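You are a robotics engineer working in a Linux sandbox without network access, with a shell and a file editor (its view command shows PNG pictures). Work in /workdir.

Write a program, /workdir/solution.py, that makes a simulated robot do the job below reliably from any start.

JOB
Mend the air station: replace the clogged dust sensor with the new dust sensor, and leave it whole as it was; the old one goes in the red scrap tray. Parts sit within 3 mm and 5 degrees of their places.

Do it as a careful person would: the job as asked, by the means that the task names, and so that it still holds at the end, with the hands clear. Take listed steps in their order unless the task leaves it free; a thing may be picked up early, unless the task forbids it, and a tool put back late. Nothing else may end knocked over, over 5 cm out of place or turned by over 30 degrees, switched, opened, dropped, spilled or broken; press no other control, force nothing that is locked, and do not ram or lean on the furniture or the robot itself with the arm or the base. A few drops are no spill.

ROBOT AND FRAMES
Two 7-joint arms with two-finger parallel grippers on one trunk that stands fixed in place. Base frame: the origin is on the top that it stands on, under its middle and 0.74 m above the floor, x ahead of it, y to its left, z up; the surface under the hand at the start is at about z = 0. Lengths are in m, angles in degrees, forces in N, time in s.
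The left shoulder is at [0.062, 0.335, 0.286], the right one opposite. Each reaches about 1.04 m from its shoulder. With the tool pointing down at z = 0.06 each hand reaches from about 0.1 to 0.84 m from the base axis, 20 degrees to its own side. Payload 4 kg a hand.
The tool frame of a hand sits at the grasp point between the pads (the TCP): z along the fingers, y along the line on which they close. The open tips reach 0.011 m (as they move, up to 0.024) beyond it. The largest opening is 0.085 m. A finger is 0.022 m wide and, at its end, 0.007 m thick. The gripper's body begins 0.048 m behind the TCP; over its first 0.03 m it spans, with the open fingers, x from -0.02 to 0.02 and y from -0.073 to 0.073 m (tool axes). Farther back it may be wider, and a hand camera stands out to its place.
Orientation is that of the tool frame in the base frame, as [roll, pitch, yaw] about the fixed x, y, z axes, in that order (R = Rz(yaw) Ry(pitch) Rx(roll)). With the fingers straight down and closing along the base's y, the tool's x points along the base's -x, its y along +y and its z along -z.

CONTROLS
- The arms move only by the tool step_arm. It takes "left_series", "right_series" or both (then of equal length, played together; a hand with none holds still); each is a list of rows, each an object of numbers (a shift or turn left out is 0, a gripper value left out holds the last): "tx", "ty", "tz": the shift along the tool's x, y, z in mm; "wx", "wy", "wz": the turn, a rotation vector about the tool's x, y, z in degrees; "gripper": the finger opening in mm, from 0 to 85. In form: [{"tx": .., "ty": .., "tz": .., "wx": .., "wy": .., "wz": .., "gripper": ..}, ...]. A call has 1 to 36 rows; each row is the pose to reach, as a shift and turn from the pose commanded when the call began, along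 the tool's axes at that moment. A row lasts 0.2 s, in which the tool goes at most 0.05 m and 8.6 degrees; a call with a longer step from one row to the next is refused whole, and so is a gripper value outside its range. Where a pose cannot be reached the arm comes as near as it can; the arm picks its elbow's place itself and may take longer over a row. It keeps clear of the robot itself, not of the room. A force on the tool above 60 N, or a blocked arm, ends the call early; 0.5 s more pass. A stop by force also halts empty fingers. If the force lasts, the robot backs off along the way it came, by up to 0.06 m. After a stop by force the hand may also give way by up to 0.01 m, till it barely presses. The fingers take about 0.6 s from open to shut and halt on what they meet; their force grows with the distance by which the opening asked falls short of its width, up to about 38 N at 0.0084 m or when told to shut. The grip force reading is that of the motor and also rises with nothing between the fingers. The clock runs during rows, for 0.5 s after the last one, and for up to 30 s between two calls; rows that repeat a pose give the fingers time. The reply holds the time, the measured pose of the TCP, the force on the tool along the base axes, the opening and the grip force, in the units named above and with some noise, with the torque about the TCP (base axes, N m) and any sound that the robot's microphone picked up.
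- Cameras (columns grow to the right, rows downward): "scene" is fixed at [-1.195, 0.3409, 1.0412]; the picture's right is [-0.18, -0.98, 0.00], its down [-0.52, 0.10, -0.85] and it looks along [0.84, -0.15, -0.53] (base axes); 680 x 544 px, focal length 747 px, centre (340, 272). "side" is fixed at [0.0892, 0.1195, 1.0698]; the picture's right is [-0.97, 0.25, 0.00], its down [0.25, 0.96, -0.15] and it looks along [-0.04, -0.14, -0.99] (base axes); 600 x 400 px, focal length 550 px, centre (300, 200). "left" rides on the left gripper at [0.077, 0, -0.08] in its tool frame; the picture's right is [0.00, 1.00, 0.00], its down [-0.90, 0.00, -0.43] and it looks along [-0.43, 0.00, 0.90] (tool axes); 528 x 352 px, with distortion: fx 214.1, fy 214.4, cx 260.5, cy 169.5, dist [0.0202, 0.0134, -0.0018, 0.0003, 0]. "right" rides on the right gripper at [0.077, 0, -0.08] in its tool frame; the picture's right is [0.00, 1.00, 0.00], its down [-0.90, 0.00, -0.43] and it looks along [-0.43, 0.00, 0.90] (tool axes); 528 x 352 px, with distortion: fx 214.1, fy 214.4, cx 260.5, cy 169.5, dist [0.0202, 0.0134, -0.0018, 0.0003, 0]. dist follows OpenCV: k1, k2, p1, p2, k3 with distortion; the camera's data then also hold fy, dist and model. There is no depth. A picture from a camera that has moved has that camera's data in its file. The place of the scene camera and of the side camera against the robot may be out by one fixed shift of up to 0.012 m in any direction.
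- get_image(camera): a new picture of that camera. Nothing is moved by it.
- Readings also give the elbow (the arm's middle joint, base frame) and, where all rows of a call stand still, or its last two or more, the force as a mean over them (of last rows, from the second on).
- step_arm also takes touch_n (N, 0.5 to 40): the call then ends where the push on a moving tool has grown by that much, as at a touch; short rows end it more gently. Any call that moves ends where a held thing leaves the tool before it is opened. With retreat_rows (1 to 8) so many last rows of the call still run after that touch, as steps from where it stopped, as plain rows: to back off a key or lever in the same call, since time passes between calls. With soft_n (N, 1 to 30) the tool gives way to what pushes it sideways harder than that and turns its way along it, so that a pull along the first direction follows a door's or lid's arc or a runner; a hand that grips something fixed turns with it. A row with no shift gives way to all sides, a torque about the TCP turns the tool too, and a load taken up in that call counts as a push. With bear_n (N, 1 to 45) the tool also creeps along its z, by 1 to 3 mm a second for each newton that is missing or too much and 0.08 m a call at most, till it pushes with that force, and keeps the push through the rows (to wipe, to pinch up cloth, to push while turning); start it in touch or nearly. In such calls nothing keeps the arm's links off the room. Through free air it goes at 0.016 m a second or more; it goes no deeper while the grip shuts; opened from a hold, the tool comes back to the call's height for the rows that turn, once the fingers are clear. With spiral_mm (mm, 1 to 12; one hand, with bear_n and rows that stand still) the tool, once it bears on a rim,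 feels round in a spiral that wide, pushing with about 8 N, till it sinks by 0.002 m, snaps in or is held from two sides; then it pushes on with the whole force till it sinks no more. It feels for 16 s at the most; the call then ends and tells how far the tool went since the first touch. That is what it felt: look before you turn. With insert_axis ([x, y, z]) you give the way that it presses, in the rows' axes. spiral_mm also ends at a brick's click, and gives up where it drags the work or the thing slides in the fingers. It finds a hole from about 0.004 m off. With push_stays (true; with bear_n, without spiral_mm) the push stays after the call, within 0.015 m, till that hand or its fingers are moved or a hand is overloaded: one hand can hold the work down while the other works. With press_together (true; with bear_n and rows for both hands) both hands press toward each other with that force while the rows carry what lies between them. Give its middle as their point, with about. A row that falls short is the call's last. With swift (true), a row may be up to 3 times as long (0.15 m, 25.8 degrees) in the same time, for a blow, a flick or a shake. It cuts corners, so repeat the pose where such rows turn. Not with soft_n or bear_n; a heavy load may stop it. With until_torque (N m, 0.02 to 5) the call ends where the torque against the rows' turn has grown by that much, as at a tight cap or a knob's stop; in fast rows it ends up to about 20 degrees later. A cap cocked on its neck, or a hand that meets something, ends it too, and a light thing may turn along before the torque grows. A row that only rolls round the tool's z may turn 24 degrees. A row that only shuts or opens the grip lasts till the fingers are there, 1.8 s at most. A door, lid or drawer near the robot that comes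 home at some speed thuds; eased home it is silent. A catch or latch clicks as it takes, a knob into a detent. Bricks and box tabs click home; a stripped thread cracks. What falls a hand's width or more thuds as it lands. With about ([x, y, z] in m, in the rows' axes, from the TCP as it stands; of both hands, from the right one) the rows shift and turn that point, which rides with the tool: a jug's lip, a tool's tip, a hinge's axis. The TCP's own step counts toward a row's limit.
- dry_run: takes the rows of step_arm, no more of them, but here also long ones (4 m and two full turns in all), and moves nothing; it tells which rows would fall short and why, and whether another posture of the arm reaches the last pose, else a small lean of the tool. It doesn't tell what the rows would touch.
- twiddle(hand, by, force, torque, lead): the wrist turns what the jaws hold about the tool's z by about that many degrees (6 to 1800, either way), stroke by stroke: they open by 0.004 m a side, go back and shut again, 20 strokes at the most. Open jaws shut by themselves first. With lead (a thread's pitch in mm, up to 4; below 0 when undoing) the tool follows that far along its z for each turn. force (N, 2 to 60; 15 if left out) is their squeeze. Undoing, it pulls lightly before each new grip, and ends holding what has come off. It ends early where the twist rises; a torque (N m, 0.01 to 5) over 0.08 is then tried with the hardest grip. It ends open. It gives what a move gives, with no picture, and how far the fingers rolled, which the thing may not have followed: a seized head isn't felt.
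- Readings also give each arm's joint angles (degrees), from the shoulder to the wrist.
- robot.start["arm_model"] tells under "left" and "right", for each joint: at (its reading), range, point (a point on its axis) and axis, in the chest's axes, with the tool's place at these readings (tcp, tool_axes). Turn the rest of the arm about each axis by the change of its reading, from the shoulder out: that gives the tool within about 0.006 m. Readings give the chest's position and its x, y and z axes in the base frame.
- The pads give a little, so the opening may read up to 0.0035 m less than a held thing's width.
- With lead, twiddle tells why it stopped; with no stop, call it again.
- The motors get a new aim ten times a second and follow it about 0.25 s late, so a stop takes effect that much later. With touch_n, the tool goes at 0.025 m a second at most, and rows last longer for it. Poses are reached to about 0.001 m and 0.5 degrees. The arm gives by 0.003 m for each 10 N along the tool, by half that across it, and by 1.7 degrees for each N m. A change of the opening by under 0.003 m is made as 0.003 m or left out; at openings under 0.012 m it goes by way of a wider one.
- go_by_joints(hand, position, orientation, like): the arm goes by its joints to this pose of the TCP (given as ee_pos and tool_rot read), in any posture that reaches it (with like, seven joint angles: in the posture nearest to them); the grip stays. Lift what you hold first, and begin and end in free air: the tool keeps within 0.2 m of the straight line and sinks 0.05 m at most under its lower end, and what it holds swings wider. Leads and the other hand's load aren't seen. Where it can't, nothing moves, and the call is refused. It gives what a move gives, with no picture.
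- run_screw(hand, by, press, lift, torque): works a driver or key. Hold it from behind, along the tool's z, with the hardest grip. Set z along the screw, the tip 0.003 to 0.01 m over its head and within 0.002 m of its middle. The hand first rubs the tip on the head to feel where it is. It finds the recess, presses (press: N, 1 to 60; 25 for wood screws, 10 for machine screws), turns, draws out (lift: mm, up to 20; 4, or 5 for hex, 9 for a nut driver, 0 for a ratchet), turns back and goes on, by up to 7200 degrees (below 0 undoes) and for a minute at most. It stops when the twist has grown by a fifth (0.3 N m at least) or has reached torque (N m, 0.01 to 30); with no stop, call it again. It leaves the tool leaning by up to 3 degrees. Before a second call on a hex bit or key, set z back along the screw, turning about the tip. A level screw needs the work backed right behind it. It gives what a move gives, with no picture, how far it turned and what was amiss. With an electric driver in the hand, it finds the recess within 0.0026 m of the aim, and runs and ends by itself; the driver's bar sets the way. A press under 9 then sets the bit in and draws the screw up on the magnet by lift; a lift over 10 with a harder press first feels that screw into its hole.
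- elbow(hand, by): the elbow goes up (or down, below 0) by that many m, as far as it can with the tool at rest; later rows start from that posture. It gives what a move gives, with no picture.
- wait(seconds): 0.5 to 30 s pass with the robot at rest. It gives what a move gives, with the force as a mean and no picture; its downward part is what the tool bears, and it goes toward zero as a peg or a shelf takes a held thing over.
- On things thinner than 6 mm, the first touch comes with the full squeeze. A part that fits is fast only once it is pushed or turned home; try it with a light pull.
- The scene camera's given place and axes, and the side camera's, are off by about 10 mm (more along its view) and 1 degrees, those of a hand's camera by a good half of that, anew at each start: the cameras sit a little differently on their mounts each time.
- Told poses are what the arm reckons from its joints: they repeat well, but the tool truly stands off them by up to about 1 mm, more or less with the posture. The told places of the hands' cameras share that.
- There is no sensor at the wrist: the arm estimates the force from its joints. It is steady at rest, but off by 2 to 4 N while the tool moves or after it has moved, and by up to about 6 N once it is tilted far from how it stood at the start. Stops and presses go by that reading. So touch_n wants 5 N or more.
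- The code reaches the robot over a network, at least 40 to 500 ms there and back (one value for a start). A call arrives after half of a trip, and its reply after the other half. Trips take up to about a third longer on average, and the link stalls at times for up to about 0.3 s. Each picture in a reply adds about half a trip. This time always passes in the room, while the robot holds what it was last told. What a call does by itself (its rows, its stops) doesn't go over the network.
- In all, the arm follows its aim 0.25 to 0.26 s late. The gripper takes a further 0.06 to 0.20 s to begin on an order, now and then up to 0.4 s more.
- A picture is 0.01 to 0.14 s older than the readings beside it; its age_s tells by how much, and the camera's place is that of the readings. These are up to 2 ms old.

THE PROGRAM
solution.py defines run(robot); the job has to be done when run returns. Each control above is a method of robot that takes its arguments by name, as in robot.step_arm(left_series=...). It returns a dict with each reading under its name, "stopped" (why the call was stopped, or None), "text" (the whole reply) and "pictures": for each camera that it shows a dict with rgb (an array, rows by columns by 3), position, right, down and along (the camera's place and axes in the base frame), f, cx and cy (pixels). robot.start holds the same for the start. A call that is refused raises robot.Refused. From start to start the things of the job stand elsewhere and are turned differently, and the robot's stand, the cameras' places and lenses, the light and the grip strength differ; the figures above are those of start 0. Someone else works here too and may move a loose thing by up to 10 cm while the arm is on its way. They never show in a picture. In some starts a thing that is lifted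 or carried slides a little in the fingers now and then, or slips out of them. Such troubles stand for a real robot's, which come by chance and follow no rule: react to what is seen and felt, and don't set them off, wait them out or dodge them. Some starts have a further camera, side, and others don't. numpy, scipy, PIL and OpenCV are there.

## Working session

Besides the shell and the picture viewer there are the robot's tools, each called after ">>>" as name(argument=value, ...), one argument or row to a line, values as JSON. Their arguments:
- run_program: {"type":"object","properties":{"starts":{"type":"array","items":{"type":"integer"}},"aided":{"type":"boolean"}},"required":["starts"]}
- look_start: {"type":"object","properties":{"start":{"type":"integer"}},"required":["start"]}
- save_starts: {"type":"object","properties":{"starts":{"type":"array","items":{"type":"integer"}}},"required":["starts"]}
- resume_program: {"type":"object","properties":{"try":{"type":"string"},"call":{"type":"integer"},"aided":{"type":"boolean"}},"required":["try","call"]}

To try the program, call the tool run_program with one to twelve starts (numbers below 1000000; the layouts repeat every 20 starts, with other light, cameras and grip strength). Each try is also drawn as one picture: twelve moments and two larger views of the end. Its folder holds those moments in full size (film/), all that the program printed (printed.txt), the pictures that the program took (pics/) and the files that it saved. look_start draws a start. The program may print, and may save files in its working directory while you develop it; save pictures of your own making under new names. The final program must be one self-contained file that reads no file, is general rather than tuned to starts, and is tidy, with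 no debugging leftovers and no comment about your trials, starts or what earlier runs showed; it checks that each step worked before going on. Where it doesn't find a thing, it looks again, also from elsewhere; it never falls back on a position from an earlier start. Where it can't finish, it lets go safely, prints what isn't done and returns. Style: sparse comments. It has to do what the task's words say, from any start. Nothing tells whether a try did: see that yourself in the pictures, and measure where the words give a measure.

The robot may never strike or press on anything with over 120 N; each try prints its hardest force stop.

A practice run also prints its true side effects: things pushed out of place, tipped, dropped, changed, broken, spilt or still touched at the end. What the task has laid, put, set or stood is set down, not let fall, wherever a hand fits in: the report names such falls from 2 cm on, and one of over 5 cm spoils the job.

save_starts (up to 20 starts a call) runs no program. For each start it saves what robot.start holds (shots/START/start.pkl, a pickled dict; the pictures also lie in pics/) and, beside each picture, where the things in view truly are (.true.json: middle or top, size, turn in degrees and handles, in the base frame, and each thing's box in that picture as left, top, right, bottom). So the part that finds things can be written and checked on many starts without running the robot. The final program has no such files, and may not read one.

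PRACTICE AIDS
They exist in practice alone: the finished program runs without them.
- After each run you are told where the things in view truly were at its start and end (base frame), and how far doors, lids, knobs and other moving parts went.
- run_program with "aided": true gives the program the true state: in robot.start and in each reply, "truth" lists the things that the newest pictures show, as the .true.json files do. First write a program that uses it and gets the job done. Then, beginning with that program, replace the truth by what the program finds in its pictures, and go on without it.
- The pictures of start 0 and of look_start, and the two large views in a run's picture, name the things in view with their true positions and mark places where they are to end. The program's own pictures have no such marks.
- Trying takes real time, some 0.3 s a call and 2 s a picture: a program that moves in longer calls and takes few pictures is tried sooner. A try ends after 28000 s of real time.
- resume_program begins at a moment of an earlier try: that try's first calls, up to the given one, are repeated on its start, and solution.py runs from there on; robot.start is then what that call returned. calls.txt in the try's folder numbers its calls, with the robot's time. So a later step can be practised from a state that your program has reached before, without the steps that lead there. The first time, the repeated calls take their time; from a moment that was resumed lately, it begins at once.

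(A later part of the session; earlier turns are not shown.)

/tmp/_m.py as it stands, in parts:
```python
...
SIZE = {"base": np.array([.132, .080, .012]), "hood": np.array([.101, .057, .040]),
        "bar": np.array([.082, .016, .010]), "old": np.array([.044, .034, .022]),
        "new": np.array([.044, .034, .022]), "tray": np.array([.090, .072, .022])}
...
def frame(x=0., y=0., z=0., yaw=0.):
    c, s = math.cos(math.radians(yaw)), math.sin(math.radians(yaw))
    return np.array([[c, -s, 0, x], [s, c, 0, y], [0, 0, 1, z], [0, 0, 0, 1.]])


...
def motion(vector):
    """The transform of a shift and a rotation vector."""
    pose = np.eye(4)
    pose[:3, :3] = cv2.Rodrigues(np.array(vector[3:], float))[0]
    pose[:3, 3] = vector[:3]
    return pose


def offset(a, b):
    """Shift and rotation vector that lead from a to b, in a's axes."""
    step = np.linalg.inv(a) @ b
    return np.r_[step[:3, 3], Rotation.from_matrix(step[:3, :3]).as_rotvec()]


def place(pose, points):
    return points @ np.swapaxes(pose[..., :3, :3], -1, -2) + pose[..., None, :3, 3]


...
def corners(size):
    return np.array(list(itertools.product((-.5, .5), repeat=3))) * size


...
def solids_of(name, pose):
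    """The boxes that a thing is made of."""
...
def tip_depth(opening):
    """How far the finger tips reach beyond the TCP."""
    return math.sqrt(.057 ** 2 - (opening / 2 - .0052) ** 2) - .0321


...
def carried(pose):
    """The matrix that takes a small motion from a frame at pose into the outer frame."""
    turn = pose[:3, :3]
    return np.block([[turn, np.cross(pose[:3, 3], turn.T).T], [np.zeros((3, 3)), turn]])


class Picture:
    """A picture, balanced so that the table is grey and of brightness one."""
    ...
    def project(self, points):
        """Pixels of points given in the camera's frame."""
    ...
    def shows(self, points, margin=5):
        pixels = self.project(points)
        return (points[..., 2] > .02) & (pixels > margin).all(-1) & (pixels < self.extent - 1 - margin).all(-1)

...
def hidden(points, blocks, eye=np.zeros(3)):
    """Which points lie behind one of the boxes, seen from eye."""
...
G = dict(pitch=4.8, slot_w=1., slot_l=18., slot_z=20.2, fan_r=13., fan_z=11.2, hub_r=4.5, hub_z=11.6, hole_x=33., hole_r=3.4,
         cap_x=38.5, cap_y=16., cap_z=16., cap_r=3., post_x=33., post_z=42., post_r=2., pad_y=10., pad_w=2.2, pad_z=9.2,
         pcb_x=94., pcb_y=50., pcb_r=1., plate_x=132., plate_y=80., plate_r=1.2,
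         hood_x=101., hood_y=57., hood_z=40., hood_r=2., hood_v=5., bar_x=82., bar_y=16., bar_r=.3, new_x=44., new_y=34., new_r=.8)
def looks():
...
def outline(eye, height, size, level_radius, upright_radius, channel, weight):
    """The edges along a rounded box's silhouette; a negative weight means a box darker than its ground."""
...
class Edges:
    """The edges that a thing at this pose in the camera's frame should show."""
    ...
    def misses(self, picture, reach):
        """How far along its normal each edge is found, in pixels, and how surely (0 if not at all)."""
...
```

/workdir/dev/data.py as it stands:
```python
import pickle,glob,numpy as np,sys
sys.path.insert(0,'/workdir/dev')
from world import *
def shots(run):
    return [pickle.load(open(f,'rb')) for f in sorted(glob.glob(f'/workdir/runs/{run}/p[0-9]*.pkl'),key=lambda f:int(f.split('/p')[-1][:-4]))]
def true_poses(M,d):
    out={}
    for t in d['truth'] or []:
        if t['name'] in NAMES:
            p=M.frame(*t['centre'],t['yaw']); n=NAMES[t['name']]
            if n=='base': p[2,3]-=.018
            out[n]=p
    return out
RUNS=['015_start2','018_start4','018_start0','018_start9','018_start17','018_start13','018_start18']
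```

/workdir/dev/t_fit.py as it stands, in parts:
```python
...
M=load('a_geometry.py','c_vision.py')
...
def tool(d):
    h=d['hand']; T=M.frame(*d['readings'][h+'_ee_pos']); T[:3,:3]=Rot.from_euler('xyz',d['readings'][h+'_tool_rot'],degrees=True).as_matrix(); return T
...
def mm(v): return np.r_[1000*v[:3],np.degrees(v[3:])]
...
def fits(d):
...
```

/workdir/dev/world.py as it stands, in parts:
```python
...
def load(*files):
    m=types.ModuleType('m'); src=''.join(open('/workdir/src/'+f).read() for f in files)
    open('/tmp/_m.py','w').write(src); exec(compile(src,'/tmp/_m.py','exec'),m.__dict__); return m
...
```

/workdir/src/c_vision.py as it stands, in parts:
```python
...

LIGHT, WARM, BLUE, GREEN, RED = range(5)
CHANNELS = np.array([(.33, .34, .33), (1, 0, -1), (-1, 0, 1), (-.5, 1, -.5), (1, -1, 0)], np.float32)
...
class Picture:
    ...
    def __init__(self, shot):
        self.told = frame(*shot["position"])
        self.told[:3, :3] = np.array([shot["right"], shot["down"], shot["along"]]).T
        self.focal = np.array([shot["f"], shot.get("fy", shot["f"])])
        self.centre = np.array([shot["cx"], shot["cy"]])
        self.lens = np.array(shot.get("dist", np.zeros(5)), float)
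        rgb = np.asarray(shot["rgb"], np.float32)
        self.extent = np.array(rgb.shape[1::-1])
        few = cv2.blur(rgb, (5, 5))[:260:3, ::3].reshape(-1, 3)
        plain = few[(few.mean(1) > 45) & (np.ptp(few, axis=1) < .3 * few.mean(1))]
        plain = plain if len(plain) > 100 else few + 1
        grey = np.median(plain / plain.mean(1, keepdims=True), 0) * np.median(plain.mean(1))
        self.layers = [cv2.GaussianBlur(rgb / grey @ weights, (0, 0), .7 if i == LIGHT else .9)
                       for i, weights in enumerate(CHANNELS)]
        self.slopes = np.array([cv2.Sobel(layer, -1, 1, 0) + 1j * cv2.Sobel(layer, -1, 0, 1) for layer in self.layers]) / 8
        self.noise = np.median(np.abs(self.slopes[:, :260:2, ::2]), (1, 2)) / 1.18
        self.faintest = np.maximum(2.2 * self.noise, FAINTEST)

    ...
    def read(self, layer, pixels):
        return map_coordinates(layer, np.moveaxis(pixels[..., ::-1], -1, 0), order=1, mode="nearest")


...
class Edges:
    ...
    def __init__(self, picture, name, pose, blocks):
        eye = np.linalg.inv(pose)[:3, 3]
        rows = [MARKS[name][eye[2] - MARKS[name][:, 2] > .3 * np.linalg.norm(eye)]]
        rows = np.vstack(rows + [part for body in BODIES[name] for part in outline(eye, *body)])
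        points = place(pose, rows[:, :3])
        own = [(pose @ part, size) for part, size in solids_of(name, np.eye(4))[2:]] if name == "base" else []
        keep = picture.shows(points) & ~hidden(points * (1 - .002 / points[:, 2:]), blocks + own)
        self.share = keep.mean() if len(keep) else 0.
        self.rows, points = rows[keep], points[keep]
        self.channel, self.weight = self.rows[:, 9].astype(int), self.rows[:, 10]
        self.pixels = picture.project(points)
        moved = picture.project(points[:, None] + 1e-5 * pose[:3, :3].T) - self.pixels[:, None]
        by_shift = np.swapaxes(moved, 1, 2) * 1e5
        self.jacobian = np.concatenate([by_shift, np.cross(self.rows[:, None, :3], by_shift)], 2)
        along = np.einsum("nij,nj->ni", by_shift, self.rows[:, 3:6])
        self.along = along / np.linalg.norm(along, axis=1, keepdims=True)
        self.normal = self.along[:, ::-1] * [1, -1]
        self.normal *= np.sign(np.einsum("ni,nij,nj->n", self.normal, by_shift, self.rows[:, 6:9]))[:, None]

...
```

```bash
cd /workdir && cat > dev/t_bundle.py <<'E'
import sys,time; sys.path.insert(0,'/workdir/dev')
import t_fit
from t_fit import *
import scipy.sparse as sp
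np.set_printoptions(precision=2,suppress=True,linewidth=200)
import os
exec(os.environ.get('PRE',''))
M.MARKS,M.BODIES=M.looks()
keys=[k for k in M.G if k not in os.environ.get('FIX','').split()]
G0=dict(M.G); variants=[]
for k in keys:
    M.G.update(G0); M.G[k]+=.01; variants.append(M.looks())
M.G.update(G0); base=M.looks()
def allrows(L,name,eye):
    m=L[0][name]; m0=base[0][name]
    return np.vstack([m[eye[2]-m0[:,2]>.3*np.linalg.norm(eye)]]+[p for b in L[1][name] for p in M.outline(eye,*b)])
cols={}
def col(key,n=1):
    if key not in cols: cols[key]=(sum(v[1] for v in cols.values()),n)
    return cols[key][0]+np.arange(n)
col('G',len(keys)); eqs=[]; info=[]
def add(parts,rhs,w,robust=False): eqs.append((parts,np.atleast_1d(rhs),np.atleast_1d(w),robust))
runs=sys.argv[1:] or RUNS
for r in runs:
    for i,d in enumerate(shots(r),1):
        pic,out=fits(d); h=d['hand']
        for n,(F,T,sc,held,blocks) in out.items():
            if F.support<.7 or F.share<.4 or n in('tray',) : continue
            if np.abs(M.offset(T,F.pose)[:3]).max()>.016: continue
            E=M.Edges(pic,n,F.pose,blocks)
            miss,sure=E.misses(pic,1.2)
            eye=np.linalg.inv(F.pose)[:3,3]; R0=allrows(base,n,eye)
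            idx=np.array([np.flatnonzero((np.abs(R0[:,:3]-q[:3]).max(1)<1e-9))[0] for q in E.rows])
            A=np.einsum('ni,nij->nj',E.normal,E.jacobian)
            JG=np.zeros((len(idx),len(keys)))
            for k,L in enumerate(variants):
                R1=allrows(L,n,eye)
                if R1.shape==R0.shape: JG[:,k]=((R1-R0)[idx,:3]*A[:,:3]).sum(1)/.01
            B=np.eye(5)[E.channel]; jf=((E.pixels-pic.centre)*E.normal).sum(1)[:,None]/100
            o=col((r,i,n),6)
            add([(col('G',len(keys)),JG),(o,A),(col((r,h,'bias'),5),B),(col((r,h,'f')),jf)],miss,sure*.5,True)
            info.append((r,i,n,E,len(eqs)-1,F))
            # pose prior: F.pose*exp(o) = exp(-cam) * T * exp(noise)
            C=-M.carried(np.linalg.inv(T)); e=M.offset(T,F.pose)
            sig=np.r_[[.001,.0003,.001],np.radians([.3,1.5,.3])] if held else np.r_[[.0005,.0005,.0001],np.radians([.05,.05,.35])]
            parts=[(o,np.eye(6)),(col((r,h,'cam'),6),-C)]
            if not held: parts.append((col((r,i,'fk'),6),-C))
            add(parts,-e,1/sig)
for k in list(cols):
    if k=='G': add([(col(k,len(keys)),np.eye(len(keys)))],np.zeros(len(keys)),np.full(len(keys),1/2.))
    elif k[2]=='fk': add([(col(k,6),np.eye(6))],np.zeros(6),1/np.r_[[.0004]*3,np.radians([.07]*3)])
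    elif k[2]=='cam': add([(col(k,6),np.eye(6))],np.zeros(6),1/np.r_[[.004]*3,np.radians([.5]*3)])
    elif k[2]=='bias': add([(col(k,5),np.eye(5))],np.zeros(5),np.full(5,1/float(os.environ.get('SB',.3))))
    elif k[2]=='f': add([(col(k),np.eye(1))],0.,1/float(os.environ.get('SF',1)))
N=sum(v[1] for v in cols.values()); I,J,V,b,w,rob=[],[],[],[],[],[]; at=0; span=[]
for parts,rhs,ww,robust in eqs:
    for c,A in parts:
        ii,jj=np.nonzero(A); I.append(at+ii); J.append(c[jj]); V.append(A[ii,jj])
    b.append(rhs); w.append(ww); rob.append(np.full(len(rhs),robust)); span.append(slice(at,at+len(rhs))); at+=len(rhs)
A=sp.csr_matrix((np.concatenate(V),(np.concatenate(I),np.concatenate(J))),shape=(at,N)); b=np.concatenate(b); w=np.concatenate(w); rob=np.concatenate(rob)
res=b*rob
for it in range(6):
    ww=w*np.where(rob,1/(1+(res/.7)**2),1/np.sqrt(1+(res*w/3)**2))
    Aw=sp.diags(ww)@A; x=sp.linalg.spsolve((Aw.T@Aw).tocsc(),Aw.T@(ww*b)); res=b-A@x
ok=rob&(w>0)&(abs(res)<1.1); print('rms px',np.sqrt(np.mean(res[ok]**2)),ok.sum(),'prior chi',np.sqrt(np.mean(np.minimum((res*w)[~rob]**2,25))))
print({k:round(float(G0[k]+v),2) for k,v in zip(keys,x)})
for k in cols:
    if k!='G' and k[2]=='cam': print(k[:2],mm(x[col(k,6)]),'bias',x[col((*k[:2],'bias'),5)],'f%',x[col((*k[:2],'f'))])
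pickle.dump({k[:2]:x[col(k,6)] for k in cols if k!='G' and k[2]=='cam'},open('/tmp/cams.pkl','wb'))
for n in ('base','hood','bar','new','old'):
    P=np.array([mm(res[span[e+1]]) for r,i,m,E,e,F in info if m==n]); R=np.concatenate([res[span[e]][w[span[e]]>0] for r,i,m,E,e,F in info if m==n])
    print(n,len(P),'mean',P.mean(0),'sd',P.std(0),'px',np.sqrt(np.mean(R[abs(R)<1.1]**2)).round(3))
E
time python dev/t_bundle.py
```

```text
rms px 0.284490361374048 36629 prior chi 0.4088023965382023
{'pitch': 4.78, 'slot_w': 0.81, 'slot_l': 17.69, 'slot_z': 20.29, 'fan_r': 12.85, 'fan_z': 10.77, 'hub_r': 4.7, 'hub_z': 10.75, 'hole_x': 32.92, 'hole_r': 3.29, 'cap_x': 38.81, 'cap_y': 15.95, 'cap_z': 15.87, 'cap_r': 3.04, 'post_x': 32.84, 'post_z': 42.28, 'post_r': 1.7, 'pad_y': 10.0, 'pad_w': 2.2, 'pad_z': 9.2, 'pcb_x': 94.9, 'pcb_y': 51.22, 'pcb_r': 1.9, 'plate_x': 131.21, 'plate_y': 79.64, 'plate_r': 1.62, 'hood_x': 100.62, 'hood_y': 56.82, 'hood_z': 40.64, 'hood_r': 2.44, 'hood_v': 4.52, 'bar_x': 81.87, 'bar_y': 16.02, 'bar_r': 0.41, 'new_x': 43.33, 'new_y': 33.6, 'new_r': 1.13}
('015_start2', 'left') [-1.07  3.33  8.91 -0.06 -0.03  0.12] bias [-0.22 -0.08  0.13  0.    0.  ] f% [1.29]
('015_start2', 'right') [-4.18 -1.64 -2.75 -0.   -0.59  0.05] bias [-0.34  0.27  0.12  0.19  0.  ] f% [-0.42]
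('018_start4', 'left') [ 3.45 -2.08  1.97 -0.68 -0.79  0.2 ] bias [-0.3  -0.28  0.11  0.    0.  ] f% [0.97]
('018_start4', 'right') [-0.7  -2.66 -0.54  0.02 -0.12 -0.38] bias [-0.3   0.17  0.14  0.15  0.  ] f% [0.18]
('018_start0', 'left') [ 1.15  0.82 -3.02 -0.45  1.    0.71] bias [-0.22 -0.02  0.08  0.21  0.  ] f% [0.12]
('018_start0', 'right') [ 5.98 -3.37  4.01  0.04 -0.4  -0.37] bias [-0.27  0.18  0.13  0.14  0.  ] f% [-0.22]
('018_start9', 'left') [-2.41 -1.17 -0.41 -0.04 -0.56  0.56] bias [-0.2   0.2   0.02  0.    0.  ] f% [0.12]
('018_start9', 'right') [ 4.16  1.03 -3.34  0.11 -0.36 -0.01] bias [-0.32  0.04  0.08  0.37  0.  ] f% [-0.47]
('018_start17', 'left') [-2.03  2.17  2.4  -0.14  0.29 -0.25] bias [-0.29  0.13  0.1   0.    0.  ] f% [-0.2]
('018_start17', 'right') [-3.52 -9.52  0.31  0.17  0.51 -0.5 ] bias [-0.3   0.16  0.08  0.21  0.  ] f% [-0.27]
('018_start13', 'left') [ 0.92 -4.03  3.06 -0.62  0.2  -0.43] bias [-0.32  0.25  0.12  0.15  0.  ] f% [-0.06]
('018_start13', 'right') [ 0.09  1.73  7.34  0.73 -0.52  0.49] bias [-0.27 -0.02 -0.69  0.    0.  ] f% [0.82]
('018_start18', 'left') [-3.72  4.6  -3.26 -0.08  0.14  0.04] bias [-0.22  0.01  0.01  0.    0.  ] f% [-0.71]
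('018_start18', 'right') [ 1.16 -2.52 10.96  0.34  0.02 -0.46] bias [-0.33  0.08  0.08  0.42  0.  ] f% [-0.02]
base 75 mean [-0.02  0.08  0.   -0.   -0.    0.05] sd [0.13 0.17 0.01 0.   0.   0.16] px 0.289
hood 111 mean [ 0.13 -0.04  0.04  0.01  0.01 -0.01] sd [0.36 0.62 0.15 0.02 0.05 0.12] px 0.256
bar 80 mean [ 0.02 -0.03  0.01  0.    0.1   0.05] sd [0.26 0.22 0.17 0.01 0.22 0.15] px 0.307
new 92 mean [-0.02 -0.11 -0.06  0.01  0.01  0.01] sd [0.33 0.89 0.16 0.02 0.2  0.1 ] px 0.3
old 36 mean [-0.16 -0.08  0.07 -0.   -0.04  0.01] sd [0.36 0.88 0.25 0.01 0.14 0.04] px 0.391
real	0m32.285s
user	0m59.811s
sys	0m1.655s
```

```bash
cd /workdir && python - <<'E'
s=open('src/c_vision.py').read()
s=s.replace("cv2.GaussianBlur(rgb / grey @ weights,","cv2.GaussianBlur((rgb / grey) ** GAMMA @ weights,").replace("LIGHT, WARM, BLUE, GREEN, RED = range(5)","GAMMA = 1.\nLIGHT, WARM, BLUE, GREEN, RED = range(5)")
s=s.replace("solids_of(name, np.eye(4))[2:]]","solids_of(name, np.eye(4))[3:]]")
open('src/c_vision.py','w').write(s)
E
export OMP_NUM_THREADS=1 OPENBLAS_NUM_THREADS=1
(for g in 1. 1.5; do echo gamma $g; PRE="M.GAMMA=$g" SB=.001 SF=.001 python dev/t_bundle.py | grep -v "^('0"; done > /tmp/o1 &
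for g in 2.2 .7; do echo gamma $g; PRE="M.GAMMA=$g" SB=.001 SF=.001 python dev/t_bundle.py | grep -v "^('0"; done > /tmp/o2; wait); cat /tmp/o1 /tmp/o2
```

```text
gamma 1.
rms px 0.29543631085721705 36940 prior chi 0.3955832397507923
{'pitch': 4.78, 'slot_w': 1.03, 'slot_l': 17.9, 'slot_z': 20.33, 'fan_r': 12.78, 'fan_z': 10.8, 'hub_r': 4.47, 'hub_z': 10.75, 'hole_x': 32.93, 'hole_r': 3.19, 'cap_x': 38.85, 'cap_y': 15.97, 'cap_z': 15.8, 'cap_r': 2.84, 'post_x': 32.91, 'post_z': 42.26, 'post_r': 1.54, 'pad_y': 9.98, 'pad_w': 2.26, 'pad_z': 9.15, 'pcb_x': 95.29, 'pcb_y': 51.57, 'pcb_r': 1.89, 'plate_x': 131.71, 'plate_y': 80.08, 'plate_r': 1.52, 'hood_x': 100.89, 'hood_y': 57.06, 'hood_z': 40.78, 'hood_r': 2.46, 'hood_v': 4.58, 'bar_x': 82.09, 'bar_y': 16.22, 'bar_r': 0.36, 'new_x': 43.46, 'new_y': 33.73, 'new_r': 1.02}
base 76 mean [-0.03  0.08  0.   -0.    0.    0.05] sd [0.14 0.17 0.02 0.   0.   0.16] px 0.297
hood 111 mean [ 0.12 -0.05  0.06  0.01  0.01 -0.01] sd [0.34 0.62 0.16 0.02 0.05 0.12] px 0.269
bar 80 mean [-0.   -0.03  0.02  0.    0.13  0.05] sd [0.26 0.22 0.21 0.01 0.28 0.15] px 0.32
new 92 mean [-0.02 -0.11 -0.06  0.01  0.01  0.01] sd [0.31 0.88 0.15 0.02 0.2  0.1 ] px 0.304
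old 36 mean [-0.15 -0.1   0.05 -0.   -0.03  0.01] sd [0.32 0.94 0.19 0.01 0.11 0.04] px 0.42
gamma 1.5
rms px 0.2853336547622331 34767 prior chi 0.3967982525992263
{'pitch': 4.78, 'slot_w': 1.07, 'slot_l': 17.96, 'slot_z': 20.43, 'fan_r': 13.0, 'fan_z': 10.82, 'hub_r': 4.38, 'hub_z': 10.81, 'hole_x': 32.99, 'hole_r': 3.35, 'cap_x': 38.94, 'cap_y': 16.01, 'cap_z': 15.73, 'cap_r': 2.74, 'post_x': 32.98, 'post_z': 42.29, 'post_r': 1.49, 'pad_y': 9.99, 'pad_w': 2.09, 'pad_z': 8.95, 'pcb_x': 95.89, 'pcb_y': 52.08, 'pcb_r': 2.44, 'plate_x': 132.16, 'plate_y': 80.43, 'plate_r': 1.87, 'hood_x': 100.61, 'hood_y': 56.77, 'hood_z': 40.84, 'hood_r': 2.25, 'hood_v': 4.19, 'bar_x': 82.02, 'bar_y': 16.09, 'bar_r': -0.06, 'new_x': 43.75, 'new_y': 33.86, 'new_r': 1.09}
base 70 mean [-0.05  0.06 -0.   -0.    0.    0.06] sd [0.16 0.16 0.01 0.   0.   0.16] px 0.336
hood 110 mean [ 0.12 -0.05  0.03  0.01  0.   -0.02] sd [0.34 0.6  0.13 0.02 0.05 0.12] px 0.256
bar 79 mean [ 0.01 -0.03 -0.05  0.    0.04  0.05] sd [0.26 0.22 0.12 0.01 0.14 0.16] px 0.247
new 88 mean [ 0.   -0.12 -0.09  0.01  0.   -0.  ] sd [0.32 0.95 0.25 0.03 0.05 0.1 ] px 0.291
old 32 mean [-0.16 -0.27  0.02 -0.    0.    0.01] sd [0.3  1.45 0.06 0.01 0.04 0.05] px 0.374
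gamma 2.2
rms px 0.31054805253115825 28491 prior chi 0.39238127102732445
{'pitch': 4.79, 'slot_w': 1.12, 'slot_l': 18.03, 'slot_z': 20.54, 'fan_r': 13.18, 'fan_z': 11.0, 'hub_r': 4.26, 'hub_z': 11.03, 'hole_x': 33.06, 'hole_r': 3.47, 'cap_x': 39.02, 'cap_y': 16.03, 'cap_z': 15.6, 'cap_r': 2.64, 'post_x': 32.95, 'post_z': 42.4, 'post_r': 1.45, 'pad_y': 10.01, 'pad_w': 2.01, 'pad_z': 8.62, 'pcb_x': 96.12, 'pcb_y': 52.51, 'pcb_r': 2.57, 'plate_x': 133.38, 'plate_y': 81.01, 'plate_r': 2.83, 'hood_x': 100.38, 'hood_y': 56.53, 'hood_z': 41.01, 'hood_r': 2.13, 'hood_v': 3.79, 'bar_x': 81.91, 'bar_y': 15.94, 'bar_r': -0.44, 'new_x': 43.56, 'new_y': 33.74, 'new_r': 0.48}
base 30 mean [-0.16 -0.02 -0.01  0.    0.    0.07] sd [0.4  0.27 0.01 0.   0.   0.17] px 0.382
hood 110 mean [ 0.09 -0.03  0.    0.01 -0.   -0.01] sd [0.34 0.55 0.12 0.02 0.06 0.12] px 0.261
bar 76 mean [-0.02 -0.04 -0.12  0.   -0.    0.04] sd [0.29 0.21 0.24 0.01 0.16 0.16] px 0.273
new 84 mean [-0.01 -0.03 -0.1   0.01 -0.02 -0.  ] sd [0.33 0.23 0.31 0.03 0.13 0.09] px 0.387
old 26 mean [-0.17  0.1  -0.01 -0.    0.02  0.01] sd [0.35 0.14 0.05 0.01 0.1  0.04] px 0.397
gamma .7
rms px 0.32096625013353747 36565 prior chi 0.39072548551142033
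{'pitch': 4.78, 'slot_w': 1.0, 'slot_l': 17.87, 'slot_z': 20.28, 'fan_r': 12.53, 'fan_z': 10.83, 'hub_r': 4.52, 'hub_z': 10.74, 'hole_x': 32.91, 'hole_r': 2.86, 'cap_x': 38.82, 'cap_y': 15.93, 'cap_z': 15.89, 'cap_r': 2.9, 'post_x': 32.88, 'post_z': 42.29, 'post_r': 1.56, 'pad_y': 10.0, 'pad_w': 2.42, 'pad_z': 9.21, 'pcb_x': 95.04, 'pcb_y': 51.36, 'pcb_r': 1.65, 'plate_x': 131.49, 'plate_y': 79.92, 'plate_r': 1.28, 'hood_x': 101.14, 'hood_y': 57.28, 'hood_z': 40.73, 'hood_r': 2.58, 'hood_v': 4.85, 'bar_x': 82.12, 'bar_y': 16.45, 'bar_r': 0.82, 'new_x': 43.36, 'new_y': 33.7, 'new_r': 1.04}
base 79 mean [-0.02  0.11  0.   -0.    0.    0.06] sd [0.17 0.2  0.02 0.   0.   0.16] px 0.291
hood 111 mean [ 0.11 -0.04  0.07  0.    0.02 -0.01] sd [0.32 0.61 0.18 0.02 0.07 0.12] px 0.281
bar 74 mean [-0.01 -0.05  0.05  0.    0.16  0.05] sd [0.27 0.23 0.25 0.01 0.46 0.15] px 0.406
new 91 mean [-0.04 -0.02 -0.06  0.    0.01  0.  ] sd [0.35 0.31 0.15 0.02 0.27 0.11] px 0.352
old 36 mean [-0.14  0.01  0.05 -0.   -0.01  0.02] sd [0.34 0.21 0.23 0.01 0.13 0.04] px 0.475
```

```bash
cd /workdir && cat > /tmp/cs.py <<'E'
import sys; sys.path.insert(0,'/workdir/dev')
from t_fit import *
np.set_printoptions(precision=2,suppress=True,linewidth=200)
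acc={}
for r in RUNS:
    for i,d in enumerate(shots(r),1):
        pic,out=fits(d)
        L=[cv2.GaussianBlur(l,(0,0),1.) for l in pic.layers]; l=L[0]+.05
        feats=[L[0],L[1]/l,L[3]/l,L[4]/l]
        for n,(F,T,sc,held,blocks) in out.items():
            if F.support<.7 or F.share<.4: continue
            s=M.SIZE[n]/2
            g=np.stack(np.meshgrid(np.linspace(-1,1,9),np.linspace(-1,1,9)),-1).reshape(-1,2)
            if n=='base': P=np.c_[g*[.044,.022],np.full(len(g),.009)]; P=P[(abs(P[:,0])>.028)]
            elif n=='tray': P=np.c_[g*(s[:2]-.012),np.full(len(g),-.007)]
            else: P=np.c_[g*(s[:2]-.003),np.full(len(g),s[2])]
            if n=='new': P=P[np.linalg.norm(P[:,:2],axis=1)>.016]
            if n=='hood': P=P[abs(P[:,0])>.03]
            C=M.place(F.pose,P); ok=pic.shows(C)&~M.hidden(C*.98,blocks)
            if ok.sum()>8: acc.setdefault(n,[]).append([np.median(pic.read(f,pic.project(C[ok]))) for f in feats])
for n,v in acc.items(): print(n,len(v)); print(np.percentile(v,[0,5,50,95,100],axis=0).T)
E
python /tmp/cs.py
cat > /tmp/fb.py <<'E'
import sys; sys.path.insert(0,'/workdir/dev')
from t_fit import *
cams=pickle.load(open('/tmp/cams.pkl','rb'))
def fingers(op):
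    tip,half=M.tip_depth(op),op/2
    return [(M.frame(0,s*(half+gap+y/2),tip-z),np.array([x,y,h])) for s in(-1,1) for x,y,z,h,gap in ((.024,.009,.018,.038,.001),(.034,.022,.04,.026,.003),(.042,.06,.075,.06,.004))]+[(M.frame(0,0,-.085),np.array([.04,.13,.06]))]
ims=[]
for r,i in (('018_start17',3),('018_start17',7),('018_start17',11),('018_start9',13),('018_start9',15),('018_start9',23)):
    d=shots(r)[i-1]; pic=M.Picture(d['pic']); inv=np.linalg.inv(pic.told@M.motion(cams[(r,d['hand'])]))
    im=(255*(d['pic']['rgb'][...,::-1]/255.)**.6).astype(np.uint8).copy()
    for a,b in fingers(d['readings'][d['hand']+'_opening']):
        px=pic.project(M.place(inv@tool(d)@a,M.corners(b))).astype(np.float32)
        cv2.polylines(im,[cv2.convexHull(px).astype(np.int32)],True,(0,0,255),1)
    ims.append(im)
cv2.imwrite('/tmp/m.png',np.vstack([np.hstack(ims[:3]),np.hstack(ims[3:])]))
E
python /tmp/fb.py
```

```text
new 93
[[ 0.44  0.51  0.98  1.3   1.43]
 [-0.98 -0.93 -0.83 -0.63  1.28]
 [-0.14 -0.02  0.    0.02  0.04]
 [-0.5  -0.48 -0.42 -0.31  0.77]]
hood 110
[[0.91 1.06 1.41 1.66 1.81]
 [0.08 0.09 0.12 0.14 0.15]
 [0.01 0.01 0.02 0.02 0.02]
 [0.03 0.03 0.04 0.05 0.06]]
tray 102
[[ 0.2   0.3   0.58  0.82  0.98]
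 [ 0.63  0.8   1.2   1.37  1.43]
 [-0.66 -0.61 -0.53 -0.35 -0.29]
 [ 0.6   0.76  1.14  1.3   1.36]]
base 74
[[ 0.15  0.19  0.45  0.6   0.71]
 [-0.19 -0.16 -0.06 -0.01  0.01]
 [ 0.13  0.15  0.22  0.35  0.41]
 [-0.48 -0.41 -0.24 -0.15 -0.14]]
bar 80
[[ 0.46  0.55  0.87  1.28  1.41]
 [ 0.73  0.85  1.19  1.45  1.51]
 [-0.14 -0.13 -0.11 -0.06 -0.  ]
 [ 0.36  0.52  0.71  0.82  0.85]]
old 36
[[ 0.29  0.38  0.66  0.96  1.12]
 [ 0.25  0.26  0.31  0.91  1.48]
 [-0.12 -0.08  0.01  0.02  0.02]
 [ 0.11  0.11  0.14  0.57  0.81]]
```

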